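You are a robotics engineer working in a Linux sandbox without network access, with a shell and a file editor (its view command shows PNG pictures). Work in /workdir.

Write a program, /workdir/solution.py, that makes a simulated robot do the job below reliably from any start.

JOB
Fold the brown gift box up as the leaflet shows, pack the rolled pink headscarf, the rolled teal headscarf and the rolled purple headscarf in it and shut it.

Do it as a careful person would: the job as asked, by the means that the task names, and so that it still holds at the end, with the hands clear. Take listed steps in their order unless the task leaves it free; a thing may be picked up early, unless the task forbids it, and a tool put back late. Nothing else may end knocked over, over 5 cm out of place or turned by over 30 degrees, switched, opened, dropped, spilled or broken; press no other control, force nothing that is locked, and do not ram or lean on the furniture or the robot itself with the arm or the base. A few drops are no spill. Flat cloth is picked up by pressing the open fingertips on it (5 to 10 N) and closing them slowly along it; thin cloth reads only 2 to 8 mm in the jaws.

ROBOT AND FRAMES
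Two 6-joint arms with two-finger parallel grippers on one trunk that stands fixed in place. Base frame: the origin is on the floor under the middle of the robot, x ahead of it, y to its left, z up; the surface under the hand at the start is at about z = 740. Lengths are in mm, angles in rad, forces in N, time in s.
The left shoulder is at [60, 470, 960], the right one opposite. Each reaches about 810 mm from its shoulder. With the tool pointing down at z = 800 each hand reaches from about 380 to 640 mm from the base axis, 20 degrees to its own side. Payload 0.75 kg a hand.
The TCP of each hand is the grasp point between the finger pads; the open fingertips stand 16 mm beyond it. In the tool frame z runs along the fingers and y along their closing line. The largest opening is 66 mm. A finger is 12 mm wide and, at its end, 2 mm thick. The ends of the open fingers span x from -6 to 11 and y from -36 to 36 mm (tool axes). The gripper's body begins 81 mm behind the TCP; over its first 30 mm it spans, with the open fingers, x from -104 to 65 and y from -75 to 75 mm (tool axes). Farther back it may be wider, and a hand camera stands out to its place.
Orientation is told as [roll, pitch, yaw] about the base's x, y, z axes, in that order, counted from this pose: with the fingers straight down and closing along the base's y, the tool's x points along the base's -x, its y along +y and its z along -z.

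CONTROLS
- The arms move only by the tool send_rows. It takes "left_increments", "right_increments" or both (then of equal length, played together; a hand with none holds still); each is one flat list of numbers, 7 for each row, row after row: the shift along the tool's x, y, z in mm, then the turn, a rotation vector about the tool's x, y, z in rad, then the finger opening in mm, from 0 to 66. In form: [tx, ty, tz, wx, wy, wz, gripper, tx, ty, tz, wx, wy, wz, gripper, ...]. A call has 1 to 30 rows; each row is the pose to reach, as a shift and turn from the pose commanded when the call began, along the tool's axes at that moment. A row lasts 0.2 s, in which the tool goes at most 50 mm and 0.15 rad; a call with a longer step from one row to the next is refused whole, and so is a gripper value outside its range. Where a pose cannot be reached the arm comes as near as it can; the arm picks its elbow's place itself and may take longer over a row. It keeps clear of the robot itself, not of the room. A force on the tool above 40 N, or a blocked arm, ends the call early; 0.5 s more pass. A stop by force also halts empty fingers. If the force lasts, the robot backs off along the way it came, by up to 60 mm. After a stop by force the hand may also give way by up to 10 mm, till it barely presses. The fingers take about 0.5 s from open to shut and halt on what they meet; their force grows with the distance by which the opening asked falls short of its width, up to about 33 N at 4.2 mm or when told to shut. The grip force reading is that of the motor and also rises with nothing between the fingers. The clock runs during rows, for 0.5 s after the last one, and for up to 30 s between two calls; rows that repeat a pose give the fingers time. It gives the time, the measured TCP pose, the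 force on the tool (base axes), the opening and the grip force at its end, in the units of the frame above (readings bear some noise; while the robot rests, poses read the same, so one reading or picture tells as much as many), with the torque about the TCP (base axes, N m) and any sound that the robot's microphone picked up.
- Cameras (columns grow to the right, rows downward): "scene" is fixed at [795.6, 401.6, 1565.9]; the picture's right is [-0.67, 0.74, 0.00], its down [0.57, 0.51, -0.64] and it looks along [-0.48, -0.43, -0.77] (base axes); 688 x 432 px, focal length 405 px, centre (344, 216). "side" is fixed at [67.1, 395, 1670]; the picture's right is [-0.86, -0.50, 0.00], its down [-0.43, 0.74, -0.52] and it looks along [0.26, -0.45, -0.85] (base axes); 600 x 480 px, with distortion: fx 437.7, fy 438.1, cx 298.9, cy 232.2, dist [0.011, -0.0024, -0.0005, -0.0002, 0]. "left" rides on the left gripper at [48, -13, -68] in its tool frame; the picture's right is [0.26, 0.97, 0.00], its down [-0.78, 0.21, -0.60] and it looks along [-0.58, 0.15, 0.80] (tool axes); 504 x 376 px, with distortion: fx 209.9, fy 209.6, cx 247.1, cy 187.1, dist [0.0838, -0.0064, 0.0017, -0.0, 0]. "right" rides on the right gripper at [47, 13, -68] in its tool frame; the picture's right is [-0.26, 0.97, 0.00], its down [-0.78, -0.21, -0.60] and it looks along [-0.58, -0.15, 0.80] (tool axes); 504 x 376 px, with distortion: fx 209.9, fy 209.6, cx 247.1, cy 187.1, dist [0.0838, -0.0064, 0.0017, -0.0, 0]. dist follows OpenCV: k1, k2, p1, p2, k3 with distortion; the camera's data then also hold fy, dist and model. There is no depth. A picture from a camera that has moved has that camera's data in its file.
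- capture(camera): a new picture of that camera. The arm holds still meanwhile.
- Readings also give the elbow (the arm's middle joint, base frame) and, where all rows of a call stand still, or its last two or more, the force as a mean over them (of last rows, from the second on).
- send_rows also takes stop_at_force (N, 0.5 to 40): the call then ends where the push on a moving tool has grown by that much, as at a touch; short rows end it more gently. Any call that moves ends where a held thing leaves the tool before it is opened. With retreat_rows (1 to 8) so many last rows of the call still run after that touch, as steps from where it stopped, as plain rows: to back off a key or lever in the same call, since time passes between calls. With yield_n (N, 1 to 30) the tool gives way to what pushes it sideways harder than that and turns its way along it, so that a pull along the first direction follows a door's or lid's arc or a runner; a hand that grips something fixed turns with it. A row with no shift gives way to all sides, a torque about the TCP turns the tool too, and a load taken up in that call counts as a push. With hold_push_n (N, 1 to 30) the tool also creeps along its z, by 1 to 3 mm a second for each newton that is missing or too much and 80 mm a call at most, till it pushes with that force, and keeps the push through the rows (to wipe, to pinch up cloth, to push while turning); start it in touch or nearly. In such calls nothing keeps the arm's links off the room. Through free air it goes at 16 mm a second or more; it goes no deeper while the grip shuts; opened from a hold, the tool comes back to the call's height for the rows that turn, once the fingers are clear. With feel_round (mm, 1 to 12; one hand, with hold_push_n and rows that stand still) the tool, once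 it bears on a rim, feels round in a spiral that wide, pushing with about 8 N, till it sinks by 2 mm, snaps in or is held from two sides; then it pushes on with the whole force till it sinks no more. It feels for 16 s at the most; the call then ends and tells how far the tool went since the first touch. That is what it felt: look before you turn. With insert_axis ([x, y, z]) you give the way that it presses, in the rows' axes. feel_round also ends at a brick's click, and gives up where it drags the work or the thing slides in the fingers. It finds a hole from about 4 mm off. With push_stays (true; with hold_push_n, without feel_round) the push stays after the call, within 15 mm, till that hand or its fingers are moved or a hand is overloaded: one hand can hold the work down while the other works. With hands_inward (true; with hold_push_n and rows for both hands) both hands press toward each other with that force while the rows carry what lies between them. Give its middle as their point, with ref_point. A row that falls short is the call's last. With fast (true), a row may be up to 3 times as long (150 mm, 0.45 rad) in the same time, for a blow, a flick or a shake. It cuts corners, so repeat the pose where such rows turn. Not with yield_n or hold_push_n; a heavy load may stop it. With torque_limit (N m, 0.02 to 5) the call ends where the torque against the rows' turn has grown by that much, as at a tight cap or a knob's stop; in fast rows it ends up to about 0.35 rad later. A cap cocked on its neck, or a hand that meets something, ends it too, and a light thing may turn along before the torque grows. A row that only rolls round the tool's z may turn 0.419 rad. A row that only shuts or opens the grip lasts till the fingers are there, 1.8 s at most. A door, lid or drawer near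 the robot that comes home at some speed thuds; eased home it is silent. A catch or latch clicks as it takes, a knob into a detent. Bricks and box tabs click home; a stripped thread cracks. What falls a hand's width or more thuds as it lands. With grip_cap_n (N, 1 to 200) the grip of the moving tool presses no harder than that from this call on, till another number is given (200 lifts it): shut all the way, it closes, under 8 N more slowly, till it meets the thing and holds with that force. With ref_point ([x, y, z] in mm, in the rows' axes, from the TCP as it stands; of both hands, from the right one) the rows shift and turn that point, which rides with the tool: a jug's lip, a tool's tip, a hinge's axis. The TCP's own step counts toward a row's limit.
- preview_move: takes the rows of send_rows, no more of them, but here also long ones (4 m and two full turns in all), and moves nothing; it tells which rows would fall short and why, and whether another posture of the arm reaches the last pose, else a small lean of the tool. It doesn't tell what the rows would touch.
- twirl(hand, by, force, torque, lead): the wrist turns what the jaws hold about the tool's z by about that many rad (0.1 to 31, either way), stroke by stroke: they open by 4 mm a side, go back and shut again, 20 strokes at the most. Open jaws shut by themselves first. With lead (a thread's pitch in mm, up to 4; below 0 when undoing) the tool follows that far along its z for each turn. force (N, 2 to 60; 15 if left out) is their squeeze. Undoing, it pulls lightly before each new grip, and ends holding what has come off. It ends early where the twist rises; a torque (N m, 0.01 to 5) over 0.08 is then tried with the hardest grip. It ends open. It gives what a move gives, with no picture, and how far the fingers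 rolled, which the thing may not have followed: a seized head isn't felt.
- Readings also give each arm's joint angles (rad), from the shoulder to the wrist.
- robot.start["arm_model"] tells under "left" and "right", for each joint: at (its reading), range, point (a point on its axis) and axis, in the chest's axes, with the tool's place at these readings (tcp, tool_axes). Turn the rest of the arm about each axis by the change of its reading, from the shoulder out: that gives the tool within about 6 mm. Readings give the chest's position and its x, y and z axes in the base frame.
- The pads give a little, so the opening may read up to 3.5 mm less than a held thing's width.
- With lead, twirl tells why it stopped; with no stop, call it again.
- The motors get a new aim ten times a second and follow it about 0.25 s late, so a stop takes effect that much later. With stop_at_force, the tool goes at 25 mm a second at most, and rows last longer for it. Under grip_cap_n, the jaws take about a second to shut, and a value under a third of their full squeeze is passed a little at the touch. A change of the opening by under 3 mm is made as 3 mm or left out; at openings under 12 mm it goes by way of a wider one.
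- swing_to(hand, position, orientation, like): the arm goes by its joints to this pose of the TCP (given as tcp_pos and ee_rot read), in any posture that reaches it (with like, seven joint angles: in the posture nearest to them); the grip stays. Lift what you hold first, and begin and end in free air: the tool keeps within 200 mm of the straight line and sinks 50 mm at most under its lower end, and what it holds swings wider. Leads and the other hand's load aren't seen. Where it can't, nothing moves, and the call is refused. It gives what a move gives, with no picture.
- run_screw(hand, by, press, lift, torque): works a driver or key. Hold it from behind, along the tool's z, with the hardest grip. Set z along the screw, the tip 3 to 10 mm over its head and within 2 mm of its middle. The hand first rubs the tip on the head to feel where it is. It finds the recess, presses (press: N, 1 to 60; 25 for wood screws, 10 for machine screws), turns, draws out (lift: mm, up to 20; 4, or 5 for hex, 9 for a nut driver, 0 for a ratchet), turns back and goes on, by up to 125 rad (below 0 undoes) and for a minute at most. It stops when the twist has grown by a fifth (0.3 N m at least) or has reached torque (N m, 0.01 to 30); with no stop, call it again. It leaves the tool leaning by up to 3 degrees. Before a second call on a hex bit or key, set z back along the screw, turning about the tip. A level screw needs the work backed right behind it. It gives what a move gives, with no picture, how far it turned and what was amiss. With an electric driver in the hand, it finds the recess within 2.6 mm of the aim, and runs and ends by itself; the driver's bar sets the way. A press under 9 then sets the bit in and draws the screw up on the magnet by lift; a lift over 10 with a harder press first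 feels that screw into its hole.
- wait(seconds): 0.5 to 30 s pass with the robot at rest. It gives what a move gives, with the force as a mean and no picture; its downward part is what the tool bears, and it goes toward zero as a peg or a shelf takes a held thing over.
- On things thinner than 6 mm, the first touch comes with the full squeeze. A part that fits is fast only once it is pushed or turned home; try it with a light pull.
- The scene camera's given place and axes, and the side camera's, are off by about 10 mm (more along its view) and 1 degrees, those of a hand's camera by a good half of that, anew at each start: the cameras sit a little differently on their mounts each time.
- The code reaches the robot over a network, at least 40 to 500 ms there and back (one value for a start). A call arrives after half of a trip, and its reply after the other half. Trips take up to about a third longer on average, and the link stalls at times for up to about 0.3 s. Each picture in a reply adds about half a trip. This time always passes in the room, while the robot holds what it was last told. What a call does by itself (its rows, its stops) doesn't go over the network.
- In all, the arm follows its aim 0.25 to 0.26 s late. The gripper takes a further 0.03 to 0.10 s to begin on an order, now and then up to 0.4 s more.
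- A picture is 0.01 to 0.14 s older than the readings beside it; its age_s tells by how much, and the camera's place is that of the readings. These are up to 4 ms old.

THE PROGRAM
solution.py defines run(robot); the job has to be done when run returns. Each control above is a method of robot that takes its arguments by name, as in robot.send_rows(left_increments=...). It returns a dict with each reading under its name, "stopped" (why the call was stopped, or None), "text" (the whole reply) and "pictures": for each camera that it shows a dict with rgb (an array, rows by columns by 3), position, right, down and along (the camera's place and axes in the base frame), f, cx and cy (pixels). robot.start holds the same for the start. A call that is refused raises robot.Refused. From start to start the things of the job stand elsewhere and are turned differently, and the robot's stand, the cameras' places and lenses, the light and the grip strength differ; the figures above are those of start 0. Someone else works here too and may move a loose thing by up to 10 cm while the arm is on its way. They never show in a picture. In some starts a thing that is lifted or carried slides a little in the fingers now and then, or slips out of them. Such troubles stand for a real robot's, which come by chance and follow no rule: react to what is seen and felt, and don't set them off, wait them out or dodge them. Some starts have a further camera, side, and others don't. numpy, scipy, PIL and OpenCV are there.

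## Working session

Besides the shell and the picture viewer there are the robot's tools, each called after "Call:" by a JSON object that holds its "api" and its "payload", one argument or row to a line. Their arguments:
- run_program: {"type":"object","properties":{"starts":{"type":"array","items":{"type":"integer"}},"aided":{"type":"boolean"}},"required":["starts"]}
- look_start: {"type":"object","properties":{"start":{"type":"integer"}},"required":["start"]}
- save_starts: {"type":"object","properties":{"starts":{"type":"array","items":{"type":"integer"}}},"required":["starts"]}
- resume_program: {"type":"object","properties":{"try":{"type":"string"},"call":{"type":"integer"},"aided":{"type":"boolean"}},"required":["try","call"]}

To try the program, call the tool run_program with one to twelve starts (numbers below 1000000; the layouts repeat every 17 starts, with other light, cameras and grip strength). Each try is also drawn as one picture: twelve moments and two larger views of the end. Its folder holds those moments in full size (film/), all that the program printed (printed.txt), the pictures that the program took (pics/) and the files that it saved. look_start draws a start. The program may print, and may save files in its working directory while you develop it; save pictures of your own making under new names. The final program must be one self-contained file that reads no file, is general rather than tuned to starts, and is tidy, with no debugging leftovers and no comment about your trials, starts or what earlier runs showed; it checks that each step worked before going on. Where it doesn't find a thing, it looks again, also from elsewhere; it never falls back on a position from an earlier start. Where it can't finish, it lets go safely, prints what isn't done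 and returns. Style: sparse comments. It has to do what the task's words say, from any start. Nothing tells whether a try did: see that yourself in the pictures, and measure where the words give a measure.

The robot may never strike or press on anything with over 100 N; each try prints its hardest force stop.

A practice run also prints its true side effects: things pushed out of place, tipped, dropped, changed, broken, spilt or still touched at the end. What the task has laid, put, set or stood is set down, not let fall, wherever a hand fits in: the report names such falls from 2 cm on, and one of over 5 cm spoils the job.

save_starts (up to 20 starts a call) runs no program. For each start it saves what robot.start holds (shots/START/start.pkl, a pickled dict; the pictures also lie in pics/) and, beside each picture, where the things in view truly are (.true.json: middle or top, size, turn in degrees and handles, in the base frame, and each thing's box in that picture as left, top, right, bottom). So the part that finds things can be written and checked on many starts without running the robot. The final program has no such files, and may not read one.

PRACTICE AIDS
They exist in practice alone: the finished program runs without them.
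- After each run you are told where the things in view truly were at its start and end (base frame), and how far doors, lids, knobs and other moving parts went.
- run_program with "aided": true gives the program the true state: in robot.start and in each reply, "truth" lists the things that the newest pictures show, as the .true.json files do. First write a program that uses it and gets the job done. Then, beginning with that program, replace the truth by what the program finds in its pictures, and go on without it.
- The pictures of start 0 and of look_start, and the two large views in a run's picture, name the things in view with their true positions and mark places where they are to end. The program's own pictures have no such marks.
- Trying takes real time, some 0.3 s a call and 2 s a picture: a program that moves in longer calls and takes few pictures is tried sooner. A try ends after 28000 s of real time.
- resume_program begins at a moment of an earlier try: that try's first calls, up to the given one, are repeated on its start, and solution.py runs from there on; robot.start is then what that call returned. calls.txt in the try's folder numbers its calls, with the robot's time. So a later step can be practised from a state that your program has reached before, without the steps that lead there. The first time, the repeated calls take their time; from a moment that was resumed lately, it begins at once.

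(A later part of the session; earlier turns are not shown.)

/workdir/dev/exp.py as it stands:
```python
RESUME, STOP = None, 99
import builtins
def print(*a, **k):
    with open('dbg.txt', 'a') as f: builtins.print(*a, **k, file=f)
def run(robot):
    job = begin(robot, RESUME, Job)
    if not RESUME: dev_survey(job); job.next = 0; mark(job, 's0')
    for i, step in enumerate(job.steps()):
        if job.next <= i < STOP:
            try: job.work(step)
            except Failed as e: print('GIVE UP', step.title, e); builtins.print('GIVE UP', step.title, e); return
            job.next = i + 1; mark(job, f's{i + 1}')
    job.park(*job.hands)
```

```bash
cd /workdir && python3 dev/rep.py '054*'
```

```text
== 054_start2
gauge [-1.4 -1.3  0.3] pi [-1.9  0.8  0. ] te [-1.3  0.1  2.3] pu [-0.1  0.6  0.9] leaf [712.9   4. ] 18
 |s0 91:side+=14 123:side+=76 163:side+=79 |s1 183:side-=18 213:side-=80 |s2 254:fe+=82(mv -9,0,-0) |s3 289:be+=80(mv -8,-2,-1) |s4
  TROUBLE 305 ['stops so far: 1, the hardest at 40 N', 'stopped in row 5 (left hand): the force on the tool passed its limit at 40 N (the readings are
  folding in the near front ear: stopped in row 5 (left hand): the force on the tool passed its limit at 40 N (the readings are from after the
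 324:fe-=-16
  TROUBLE 338 ['stops so far: 2, the hardest at 43 N', 'stopped in row 5 (left hand): the force on the tool passed its limit at 43 N (the readings are
  folding in the near front ear: stopped in row 5 (left hand): the force on the tool passed its limit at 43 N (the readings are from after the
 356:fe-=-16
  TROUBLE 371 ['stops so far: 3, the hardest at 43 N', 'stopped in row 5 (left hand): the force on the tool passed its limit at 43 N (the readings are
  folding in the near front ear: stopped in row 5 (left hand): the force on the tool passed its limit at 43 N (the readings are from after the
 389:fe-=-16
  TROUBLE 403 ['stops so far: 4, the hardest at 43 N', 'stopped in row 4 (left hand): the force on the tool passed its limit at 43 N (the readings are
  folding in the near front ear: stopped in row 4 (left hand): the force on the tool passed its limit at 43 N (the readings are from after the
 421:fe-=-16
  TROUBLE 436 ['stops so far: 5, the hardest at 43 N', 'stopped in row 5 (left hand): the force on the tool passed its limit at 41 N (the readings are
  folding in the near front ear: stopped in row 5 (left hand): the force on the tool passed its limit at 41 N (the readings are from after the
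 454:fe-=-16
  TROUBLE 468 ['stops so far: 6, the hardest at 44 N', 'stopped in row 5 (left hand): the force on the tool passed its limit at 44 N (the readings are
  folding in the near front ear: stopped in row 5 (left hand): the force on the tool passed its limit at 44 N (the readings are from after the
 486:fe-=-16
  TROUBLE 498 ['stops so far: 7, the hardest at 44 N', 'stopped in row 5 (left hand): the force on the tool passed its limit at 42 N (the readings are
  folding in the near front ear: stopped in row 5 (left hand): the force on the tool passed its limit at 42 N (the readings are from after the
 516:fe-=-16
  GIVE UP folding in the near front ear folding in the near front ear failed
== 054_start5
gauge [ 5.8 10.8  1.3] pi [-35.2 -18.  -88.2] te [ 4.9 -1.3  3.2] pu [ 4.3 -3.4  5.1] leaf [664.1 145.3] 13
 |s0
  raising the far side: the headscarf is not in the fingers
 87:side+=0 > 177:base(mv 5,17,-3) 200:side+=11 230:side+=77 |s1 > 259:base 277:side-=11 308:side-=81(ERR [3.2, -1.1, -0.2]) |s2 > 336:base 370:fe+=86(mv -8,1,-1) |s3 ~391 411:be+=88 |s4 448:fe-=82(ERR [3.1, -1.2, -0.1]) |s5 484:be-=82 |s6 > 513:base confirm 516 0.06 [  6.  -64.    7.9]
  creasing the wall top: the box has moved
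 530:top0 confirm 533 0.04 [  0.  -68.    8.6]
  creasing the wall top: the box has moved
 547:top0 confirm 550 0.04 [  0.  -60.   11.5]
  creasing the wall top: the box has moved
 564:top0 confirm 567 0.04 [  2.  -64.    7.9]
  creasing the wall top: the box has moved
 581:top0 confirm 584 0.04 [  6.  -62.    7.9]
  creasing the wall top: the box has moved
 598:top0(ERR [3.2, -2.0, -0.2]) confirm 601 0.05 [ 12.  -62.    1.4]
  creasing the wall top: the box has moved
 615:top0 confirm 618 0.04 [  0.  -70.   12.2]
  creasing the wall top: the box has moved
 632:top0
  GIVE UP creasing the wall top creasing the wall top failed
== 054_start6
gauge [-0.8 -2.5 -0.5] pi [ 2.5 -0.4  0.3] te [-1.   0.9 -1.2] pu [-1.7  0.7  2.5] leaf [552. 103.] 4
 |s0 88:side+=7
  raising the far side: the side+ stayed flat
 103:side+=8 126:side+=48 158:side+=80 |s1 179:side-=20{backear-:(6,0)} 209:side-=79 |s2 > 268:base(mv -17,-5,7) 307:fe+=82(mv -6,-0,-0) |s3 345:be+=83(mv -7,-1,-0) |s4
  TROUBLE 360 ['stops so far: 1, the hardest at 46 N', 'stopped in row 4 (left hand): the force on the tool passed its limit at 46 N (the readings are
  folding in the near front ear: stopped in row 4 (left hand): the force on the tool passed its limit at 46 N (the readings are from after the
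 379:fe-=-18 > 411:base 446:fe-=83 |s5 483:be-=79 |s6 531:top7
  creasing the wall top: the top stayed flat
 548:top7 570:top26{frontear+:(75,81)} 601:top53(mv -6,1,-1) |s7 > 633:base 683:front30(sh 0.49)(ERR [-4.1, -0.9, 0.3]){top:(40,52),inner:(13,1),side-:(79,73)} ~726 ~731 764:front88 |s8 > 800:base(mv 8,9,-0) > 831:base 854:wing+=9 881:wing+=91 |s9 904:wing-=0
  folding in the near wing: the wing- stayed flat
 920:wing-=0 941:wing-=1
  folding in the near wing: the wing- stayed flat
 957:wing-=0 976:wing-=29 1005:wing-=97 |s10 1026:flap22 1051:flap49 |s11 1078:back19,lid0 1102:back38,lid2 |s12 1147:base |s13 1194:base |s14 1239:base{flap:(53,46)} |s15
  shutting the lid: the lid doesn't come over
 1273:back48,lid32 1296:back91,lid61{backear+:(83,90),wing+:(78,91),backear-:(84,90)} 1321:back88,lid90(sh 0.54){flap:(92,86),backear+:(82,89),wing+:(77,90),backear-:(79,89)} 1341:back87,lid89{backear+:(83,89),wing+:(77,90),backear-:(83,89)} |s16
== 054_start9
gauge [5.6 2.  0.1] pi [-4.5  9.9  0.3] te [ 3.   1.8 -0.4] pu [-0.5 -3.6  2.1] leaf [512.8 -24.3] 4
 |s0 89:side+=9 121:side+=79 |s1
  raising the near side: the purple headscarf is not in sight
 186:side-=4{frontear-:(65,0)} > 215:base{frontear-:(65,0)} 236:side-=0
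  raising the near side: the side- stayed flat
 253:side-=0 275:side-=21 305:side-=78 |s2 > 367:base(mv 9,-0,2) 403:fe+=82 |s3 438:be+=80(mv -7,0,-1) |s4 > 468:base 502:fe-=82 |s5 538:be-=80 |s6 > 572:base 594:top12 619:top50(mv -14,-1,-3) |s7 > 670:base 690:front28(sh 0.47)
  TROUBLE 706 ['stops so far: 1, the hardest at 40 N', 'stopped in row 1 (left hand): the force on the tool passed its limit at 40 N (the readings are
  rolling the front wall in: stopped in row 1 (left hand): the force on the tool passed its limit at 40 N (the readings are from after the sto
 725:front54 confirm 728 0.04 [ 82.   78.  -54.4]
  rolling the front wall in: the box has moved
 743:front53 confirm 746 0.04 [ 80.   86.  -53.7]
  rolling the front wall in: the box has moved
 761:front53 confirm 764 0.05 [ 86.   80.  -55.2]
  rolling the front wall in: the box has moved
 779:front53 confirm 782 0.05 [ 80.   86.  -53.7]
  rolling the front wall in: the box has moved
 797:front53 confirm 800 0.04 [ 78.   86.  -52.3]
  rolling the front wall in: the box has moved
 815:front53 confirm 818 0.03 [ 82.  78. -53.] jam jam jam
  rolling the front wall in: the inner wall jammed
 871:front57
  GIVE UP rolling the front wall in rolling the front wall in failed
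```

```bash
cd /workdir; wc -l src/*; cat build.sh go.sh
```

```text
   163 src/10_kin.py
   111 src/20_rig.py
   126 src/30_view.py
   158 src/40_box.py
   133 src/45_room.py
   137 src/47_find.py
   169 src/48_fit.py
   302 src/50_moves.py
   170 src/55_look.py
   306 src/60_fold.py
   190 src/70_lid.py
   158 src/80_pack.py
   148 src/90_job.py
  2271 total
#!/bin/bash
cd /workdir; cat src/*.py "$@" > solution.py; python3 -m py_compile solution.py
#!/bin/bash
# go.sh [RESUME|None] [STOP]
cd /workdir; r=None; [ "$1" != None ] && r="'$1'"
sed -i "1s|.*|RESUME, STOP = $r, ${2:-99}|" dev/exp.py; ./build.sh dev/dbg.py dev/exp.py
```

```bash
cd /workdir; cat src/10_kin.py src/20_rig.py src/30_view.py
```

```text
"""Folds a mailer box from its flat blank, packs three rolled scarves in it and shuts it."""
import re
from dataclasses import dataclass
from itertools import product
from typing import Callable

import cv2
import numpy as np
from scipy.ndimage import binary_closing, map_coordinates
from scipy.optimize import least_squares
from scipy.spatial import cKDTree
from scipy.spatial.transform import Rotation

TABLE = 740.0
UP = np.array([0.0, 0.0, 1.0])
rad = np.radians


class Failed(Exception):
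    pass


# ---------------------------------------------------------------- geometry

def vec(*v):
    return np.array(v, float)


def unit(v):
    return v / (np.sqrt((v * v).sum(-1, keepdims=True)) + 1e-12)


def cross(a, b):
    return vec(a[1] * b[2] - a[2] * b[1], a[2] * b[0] - a[0] * b[2], a[0] * b[1] - a[1] * b[0])


def turn(v):
    return cv2.Rodrigues(np.asarray(v, float))[0]


def turn_of(R):
    return Rotation.from_matrix(R).as_rotvec()


def rot_y(a):
    c, s = np.cos(a), np.sin(a)
    return np.array([[c, 0, s], [0, 1, 0], [-s, 0, c]])


def rot_z(a):
    c, s = np.cos(a), np.sin(a)
    return np.array([[c, -s, 0], [s, c, 0], [0, 0, 1]])


def aim(z, x):
    """Tool axes with the fingers along z and the camera side towards x."""
    z = unit(vec(*z))
    x = unit(vec(*x) - z * np.dot(x, z))
    return np.array([x, cross(z, x), z]).T


def wrap(a, period=2 * np.pi):
    return (a + period / 2) % period - period / 2


# ---------------------------------------------------------------- arms

UPPER, FORE, REACH, TOOL, CRANK = 305.94, 300.0, 604.3, 199.7, 0.1974
Q_LOW = vec(-2.9, -1.7, 0.33, -2.9, 0.25, -2.95)
Q_HIGH = vec(2.9, 1.17, 3.0, 2.9, 2.12, 2.95)
STIFF = vec(70, 190, 190, 60, 110, 20)
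BAND = vec(7, 12, 7, 4, 4, 7) / 1000
SAG = vec(0, 10, 3, 0, 4, 0) / 1000
MOST_GIVE = 64.0
TIP_X, TIP_Z = 2.6, 16.0


class Hand:
    """One arm. Its joints read off by `offset`, and trail their aim by `sag` and friction."""

    def __init__(self, name, reading):
        self.name = name
        self.side = 1 if name == "left" else -1
        self.shoulder = vec(60, 470 * self.side, 960)
        self.offset, self.shift, self.lean = np.zeros(6), np.zeros(3), np.eye(3)
        self.eye = vec(47.65, -12.75 * self.side, -68.4)
        self.eye_axes = np.array([[0.2558 * self.side, 0.9667, 0], [-0.7757, 0.2053 * self.side, -0.5967],
                                  [-0.5769, 0.1526 * self.side, 0.8024]]).T
        self.mount = None
        self.sag, self.way, self.load = SAG.copy(), np.zeros(6), np.zeros(6)
        self.read(reading)
        self.aimed = self.q.copy()
        self.goal = self.q.copy()
        self.grip, self.holding, self.laden = float(np.clip(self.width, 0, 66)), None, False

    def read(self, r):
        mirror = vec(-1, 1, 1, -1, 1, -1) if self.side > 0 else 1
        self.q = np.array(r[self.name + "_joint angles"])[[0, 1, 3, 4, 5, 6]] * mirror
        self.width = r[self.name + "_width"]
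        self.squeeze = r[self.name + "_grip_force"]
        self.force = np.array(r[self.name + "_force"], float)

    def chain(self, q):
        base = rot_z(q[0])
        fore = base @ rot_y(q[1] + q[2])
        R = fore @ rot_z(q[3]) @ rot_y(q[4]) @ rot_z(q[5])
        elbow = UPPER * (base @ rot_y(q[1] + CRANK))[:, 2]
        return elbow, elbow + FORE * fore[:, 2], R

    def nominal(self, q):
        _, wrist, R = self.chain(q)
        return self.shoulder + wrist + TOOL * R[:, 2], R

    def pose(self, q=None):
        _, wrist, R = self.chain((self.q if q is None else q) + self.offset)
        return self.shoulder + self.shift + self.lean @ (wrist + TOOL * R[:, 2]), self.lean @ R

    def solve(self, p, R, slack=0.0):
        """The joint readings for a true pose, or None if it is out of reach by more than slack."""
        w = self.lean.T @ (p - TOOL * R[:, 2] - self.shoulder - self.shift)
        if not 100 < np.linalg.norm(w) < REACH + slack:
            return None
        d = min(np.linalg.norm(w), REACH)
        swing, dip = np.arctan2(w[1], w[0]), np.arctan2(np.hypot(w[0], w[1]), w[2])
        upper = dip - np.arccos((UPPER ** 2 + d * d - FORE ** 2) / (2 * UPPER * d))
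        fore = dip + np.arccos((FORE ** 2 + d * d - UPPER ** 2) / (2 * FORE * d))
        M = (self.lean @ rot_z(swing) @ rot_y(fore)).T @ R
        q = vec(swing, upper - CRANK, fore - upper + CRANK, np.arctan2(M[1, 2], M[0, 2]),
                np.arccos(np.clip(M[2, 2], -1, 1)), np.arctan2(M[2, 1], -M[2, 0])) - self.offset
        legal = np.clip(q, Q_LOW, Q_HIGH)
        return legal if np.abs(legal - q).max() <= slack / 250 else None

    def jacobian(self, q, point=(TIP_X, 0, TIP_Z)):
        at = lambda p, R: p + R @ point
        here = at(*self.nominal(q))
        return np.stack([(at(*self.nominal(q + e)) - here) * 1e4 for e in np.eye(6) * 1e-4], 1)

    def give(self, q, force):
        """How far beyond a posture the joints have to be aimed for the tips to push with a force."""
        J = self.jacobian(q)
        give = J.T @ force / 1000 / STIFF
        return give * MOST_GIVE / max(np.linalg.norm(J @ give), MOST_GIVE)

    def stride(self, path, length):
        """The longest step on a joint path, as a share of what a row may go."""
        poses = [self.nominal(q) for q in path]
        return max(max(np.linalg.norm(b - a) / length, np.linalg.norm(turn_of(A.T @ B)) / 0.135)
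                   for (a, A), (b, B) in zip(poses, poses[1:]))

    def learn(self, change):
        self.sag = np.clip(self.sag + change, SAG - 0.02, SAG + 0.02)

    def tip(self):
        p, R = self.pose()
        return p + R @ (TIP_X, 0, TIP_Z)

    def drift(self):
        """How far the box has dragged a hand that holds it down."""
        return np.zeros(3) if self.holding is None else (self.tip() - self.anchor) * (1, 1, 0)

    def eye_pose(self, q=None):
        p, R = self.pose(q)
        return p + R @ self.eye, R @ self.eye_axes


class Rig:
    """Plays joint paths on the robot, leading each joint by its friction."""

    def __init__(self, robot):
        self.robot = robot
        self.left, self.right = self.hands = [Hand(n, robot.start) for n in ("left", "right")]
        self.clicks = 0

    def other(self, hand):
        return self.right if hand is self.left else self.left

    def note(self, reply):
        for hand in self.hands:
            hand.read(reply)
        self.clicks += sum(line.count("click") for line in reply["text"].split("\n") if line.startswith("heard"))
        return reply

    @staticmethod
    def lead(hand, path, push):
        aims, here, way = [], hand.q, hand.way
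        forces = np.broadcast_to(0 if push is None else push, (len(path), 3))
        for i, (q, _) in enumerate(path):
            step = q - here
            moving = (np.abs(step) > 0.0015) & (hand.holding is None)
            way = np.where(moving, np.sign(step), way if i or hand.holding is not None else 0)
            here = np.where(moving, q, here)
            a = q - hand.sag + BAND * way + hand.load
            if push is not None:
                a = a + hand.give(q, forces[i])
            aims.append(a)
        hand.way = way
        return aims

    def play(self, paths, push=None, **options):
        """paths: {hand: [(joints, opening), ...]}; push: {hand: force that its tips put on the world}."""
        push = push or {}
        count = max(map(len, paths.values()))
        paths = {h: list(p) + [p[-1]] * (count - len(p)) for h, p in paths.items()}
        before = {h: h.q.copy() for h in paths}
        aims = {h: self.lead(h, p, push.get(h)) for h, p in paths.items()}
        self.stream({h: list(zip(aims[h], [grip for _, grip in paths[h]])) for h in paths}, options)
        for h, path in paths.items():
            h.goal = path[-1][0]
            if h not in push and not h.load.any():
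                moved = (np.abs(h.q - before[h]) > 0.004) & (h.way != 0)
                h.learn(np.where(moved, 0.4, 0) * np.clip(h.q - h.goal, -0.015, 0.015))

    def stream(self, aims, options, first=44):
        """Sends aims as rows of legal length, and goes on where a call ended because a grip lost touch."""
        rows = {h: [(h.aimed, h.grip)] for h in aims}
        for i, targets in enumerate(zip(*aims.values())):
            parts = 0
            while not parts or max(h.stride(line, 44 if i else first) for h, line in lines.items()) > 1:
                parts += 1
                lines = {h: np.linspace(rows[h][-1][0], q, parts + 1) for h, (q, _) in zip(aims, targets)}
            for h, (_, grip) in zip(aims, targets):
                rows[h] += [(q, grip) for q in lines[h][1:]]
        for i in range(1, len(rows[h]), 30):
            args = {}
            for h in rows:
                p0, R0 = h.nominal(h.aimed)
                flat = []
                for a, grip in rows[h][i:i + 30]:
                    p, R = h.nominal(a)
                    flat += [*(R0.T @ (p - p0)), *turn_of(R0.T @ R), np.clip(grip, 0, 66)]
                args[h.name + "_increments"] = [float(x) for x in flat]
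                h.aimed, h.grip = a, grip
            reply = self.note(self.robot.send_rows(**args, **options))
            if not reply["stopped"] and "out of reach" not in reply["text"]:
                continue
            self.trouble(reply)
            if lost := re.search(r"stopped in row (\d+).*left the tool", reply["text"]):
                rest = {h: path[i + int(lost[1]) - 1:] for h, path in rows.items()}
                count = len(rest[h])
                for h in self.hands:
                    rest.setdefault(h, [(h.aimed, h.grip)] * count)
                    h.aimed = h.q.copy()
                return self.stream(rest, options, first=9)
            self.realign()
            raise Failed(reply["stopped"] or "a pose was out of reach")

    def realign(self):
        """After a call that was cut short, tells each arm to stay where it is."""
        for hand in self.hands:
            hand.aimed, hand.goal, hand.load = hand.q.copy(), hand.q.copy(), np.zeros(6)
            p, R = hand.nominal(hand.q)
            angles = Rotation.from_matrix(R * (-1, 1, -1)).as_euler("xyz")
            try:
                self.note(self.robot.swing_to(hand=hand.name, position=p.tolist(), orientation=angles.tolist()))
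            except self.robot.Refused:
                pass

    def trouble(self, reply):
        pass

    def settle(self, *hands, within=1.2, tries=4):
        for _ in range(tries):
            off = [h for h in hands if self.miss(h) > within]
            if not off:
                return
            for h in off:
                stuck = np.abs(h.q - h.goal) > 0.002
                h.learn(np.where(stuck, 0.5, 0) * np.clip(h.q - h.goal, -0.01, 0.01))
            self.play({h: [(h.goal, h.grip)] for h in off})

    @staticmethod
    def miss(hand):
        (p, R), (g, G) = hand.pose(), hand.pose(hand.goal)
        return max(np.linalg.norm(p + R @ (0, y, TIP_Z) - g - G @ (0, y, TIP_Z)) for y in (-30, 30))


# ---------------------------------------------------------------- pictures

CELL = 4.0
PLAN = np.stack(np.meshgrid(np.arange(120, 800, CELL), np.arange(-640, 640, CELL), [TABLE], indexing="ij"), -1)[:, :, 0]
CARD_TINT = 0.45 + 0.06j


def sample(image, uv, order=1):
    return map_coordinates(image, [uv[..., 1], uv[..., 0]], order=order, mode="nearest")


def peak(score, steps):
    """Place and height of the best score along each row, to a fraction of a step."""
    k = score.argmax(1).clip(1, len(steps) - 2)
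    a, b, c = (score[np.arange(len(k)), k + d] for d in (-1, 0, 1))
    return steps[k] + (steps[1] - steps[0]) * np.clip(0.5 * (a - c) / np.minimum(a - 2 * b + c, -1e-6), -1, 1), b


class View:
    """A picture, with its colours told as the way they differ from the table's grey."""

    def __init__(self, data, hand=None, grey=None):
        self.rgb = np.asarray(data["rgb"])
        self.focal = vec(data["f"], data.get("fy", data["f"]))
        self.centre = vec(data["cx"], data["cy"])
        self.dist = np.array(data.get("dist", np.zeros(5)), float)
        self.hand = hand
        if hand:
            self.q, self.width = hand.q.copy(), hand.width
            self.p, self.R = hand.eye_pose()
        else:
            self.p = np.array(data["position"], float)
            self.R = np.stack([data[k] for k in ("right", "down", "along")], 1).astype(float)
        f = cv2.GaussianBlur(self.rgb.astype(np.float32), (0, 0), 0.8)
        self.smooth = f
        self.warm, self.light = f[..., 0] - f[..., 2], f.mean(2)
        self.red, g, b = np.log(f + 4).transpose(2, 0, 1)
        self.tint = self.red - b + 1j * (g - (self.red + b) / 2)
        dark = (f.max(2) < 0.42 * np.percentile(f.max(2), 75)) & (np.abs(self.tint) < 0.45)
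        dark = cv2.morphologyEx(dark.astype(np.uint8), cv2.MORPH_OPEN, np.ones((7, 7), np.uint8))
        self.hidden = cv2.dilate(dark, np.ones((9, 9), np.uint8))
        self.grey = self.table_tint() if grey is None else grey
        self.tint -= self.grey

    def table_tint(self):
        uv = self.project(PLAN[40:90, 25:-25].reshape(-1, 3))
        u, v = uv[self.clear(uv)].astype(int).T
        tints = np.r_[self.tint[v, u], 0]
        tints = tints[np.abs(tints.imag) < 0.08]
        tints = tints[np.abs(tints.real - np.percentile(tints.real, 20, method="nearest")) < 0.08]
        return np.median(tints.real) + 1j * np.median(tints.imag)

    def card(self):
        return np.clip(self.tint.real / CARD_TINT.real, 0, 1) * (np.abs(self.tint.imag - 0.13 * self.tint.real) < 0.1)

    def colour(self, hue):
        return np.clip(np.abs(self.tint) / 0.2 - 0.5, 0, 1) * (np.abs(wrap(np.angle(self.tint) - hue)) < rad(24))

    def seen(self, image, points):
        """An image's values at points in the room; 0 where these are out of sight."""
        uv = self.project(points)
        return sample(image, uv) * self.clear(uv)

    def project(self, points, p=None, R=None):
        c = (points - (self.p if p is None else p)) @ (self.R if R is None else R)
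        xy = c[..., :2] / np.maximum(c[..., 2:], 1e-3)
        x, y = xy[..., 0], xy[..., 1]
        k1, k2, p1, p2, k3 = self.dist
        r = np.minimum(x * x + y * y, 4)
        s = 1 + r * (k1 + r * (k2 + r * k3))
        bent = np.stack([x * s + 2 * p1 * x * y + p2 * (r + 2 * x * x), y * s + p1 * (r + 2 * y * y) + 2 * p2 * x * y], -1)
        return self.centre + self.focal * bent

    def inside(self, uv, margin=4):
        h, w = self.light.shape
        return (uv[..., 0] > margin) & (uv[..., 0] < w - 1 - margin) & (uv[..., 1] > margin) & (uv[..., 1] < h - 1 - margin)

    def clear(self, uv):
        return self.inside(uv) & (sample(self.hidden, uv, 0) == 0)


def finger_corners(width, sign, length=32):
    return np.array([(x, sign * (width / 2 + 0.22 + 0.082 * d + t), TIP_Z - d) for d in (0, length)
                     for x in (-2.3 - 0.32 * d, 7.6 + 0.237 * d) for t in (0, 2.1 + 0.266 * d)])


def finger_edges(view, eye, axes, reach):
    """Points on the fingers' outline (tool frame), where each is seen, and the edge's normal there."""
    points, ahead, middles = [], [], []
    for sign in (-1, 1):
        corners = finger_corners(view.width, sign)
        uv = view.project(corners, eye, axes)
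        hull = cv2.convexHull(uv.astype(np.float32), returnPoints=False).ravel()
        for a, b in zip(hull, np.roll(hull, -1)):
            length = np.linalg.norm(uv[a] - uv[b])
            if min(a, b) < 4 and length > 8:
                for t in np.arange(3, length - 2.9, 2 if length < 30 else 4) / length:
                    points.append(corners[a] + (corners[b] - corners[a]) * t)
                    ahead.append(points[-1] + (corners[b] - corners[a]) * 0.01)
                    middles.append(uv.mean(0))
    points = np.array(points)
    uv = view.project(points, eye, axes)
    n = unit(view.project(np.array(ahead), eye, axes) - uv)[:, ::-1] * (1, -1)
    n *= np.sign(((uv - middles) * n).sum(1))[:, None]
    steps = np.arange(-reach, reach + 0.1, 0.5)
    line = uv[:, None] + steps[:, None] * n[:, None]
    level = np.log(view.light + 15)
    off, rise = peak(sample(level, line + n[:, None]) - sample(level, line - n[:, None]), steps)
    ok = rise > 0.15
    return points[ok], (uv + off[:, None] * n)[ok], n[ok]


def fit_eye(hand, views):
    """Finds the hand camera's true place on the gripper from the fingers' outline."""
    x = np.zeros(6)
    place = lambda x: (hand.eye + x[:3], turn(x[3:]) @ hand.eye_axes)
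    for reach in (26, 16, 8, 4, 3):
        seen = [finger_edges(v, *place(x), reach) for v in views]
        error = lambda x: np.concatenate([((v.project(P, *place(x)) - uv) * n).sum(1) / np.sqrt(len(views))
                                          for v, (P, uv, n) in zip(views, seen)] + [x[:3] / 6, x[3:] / 0.012])
        x = least_squares(error, x, loss="cauchy", f_scale=max(reach / 8, 0.5), x_scale="jac").x
    hand.eye, hand.eye_axes = hand.mount = place(x)
    for view in views:
        view.p, view.R = hand.eye_pose(view.q)
```

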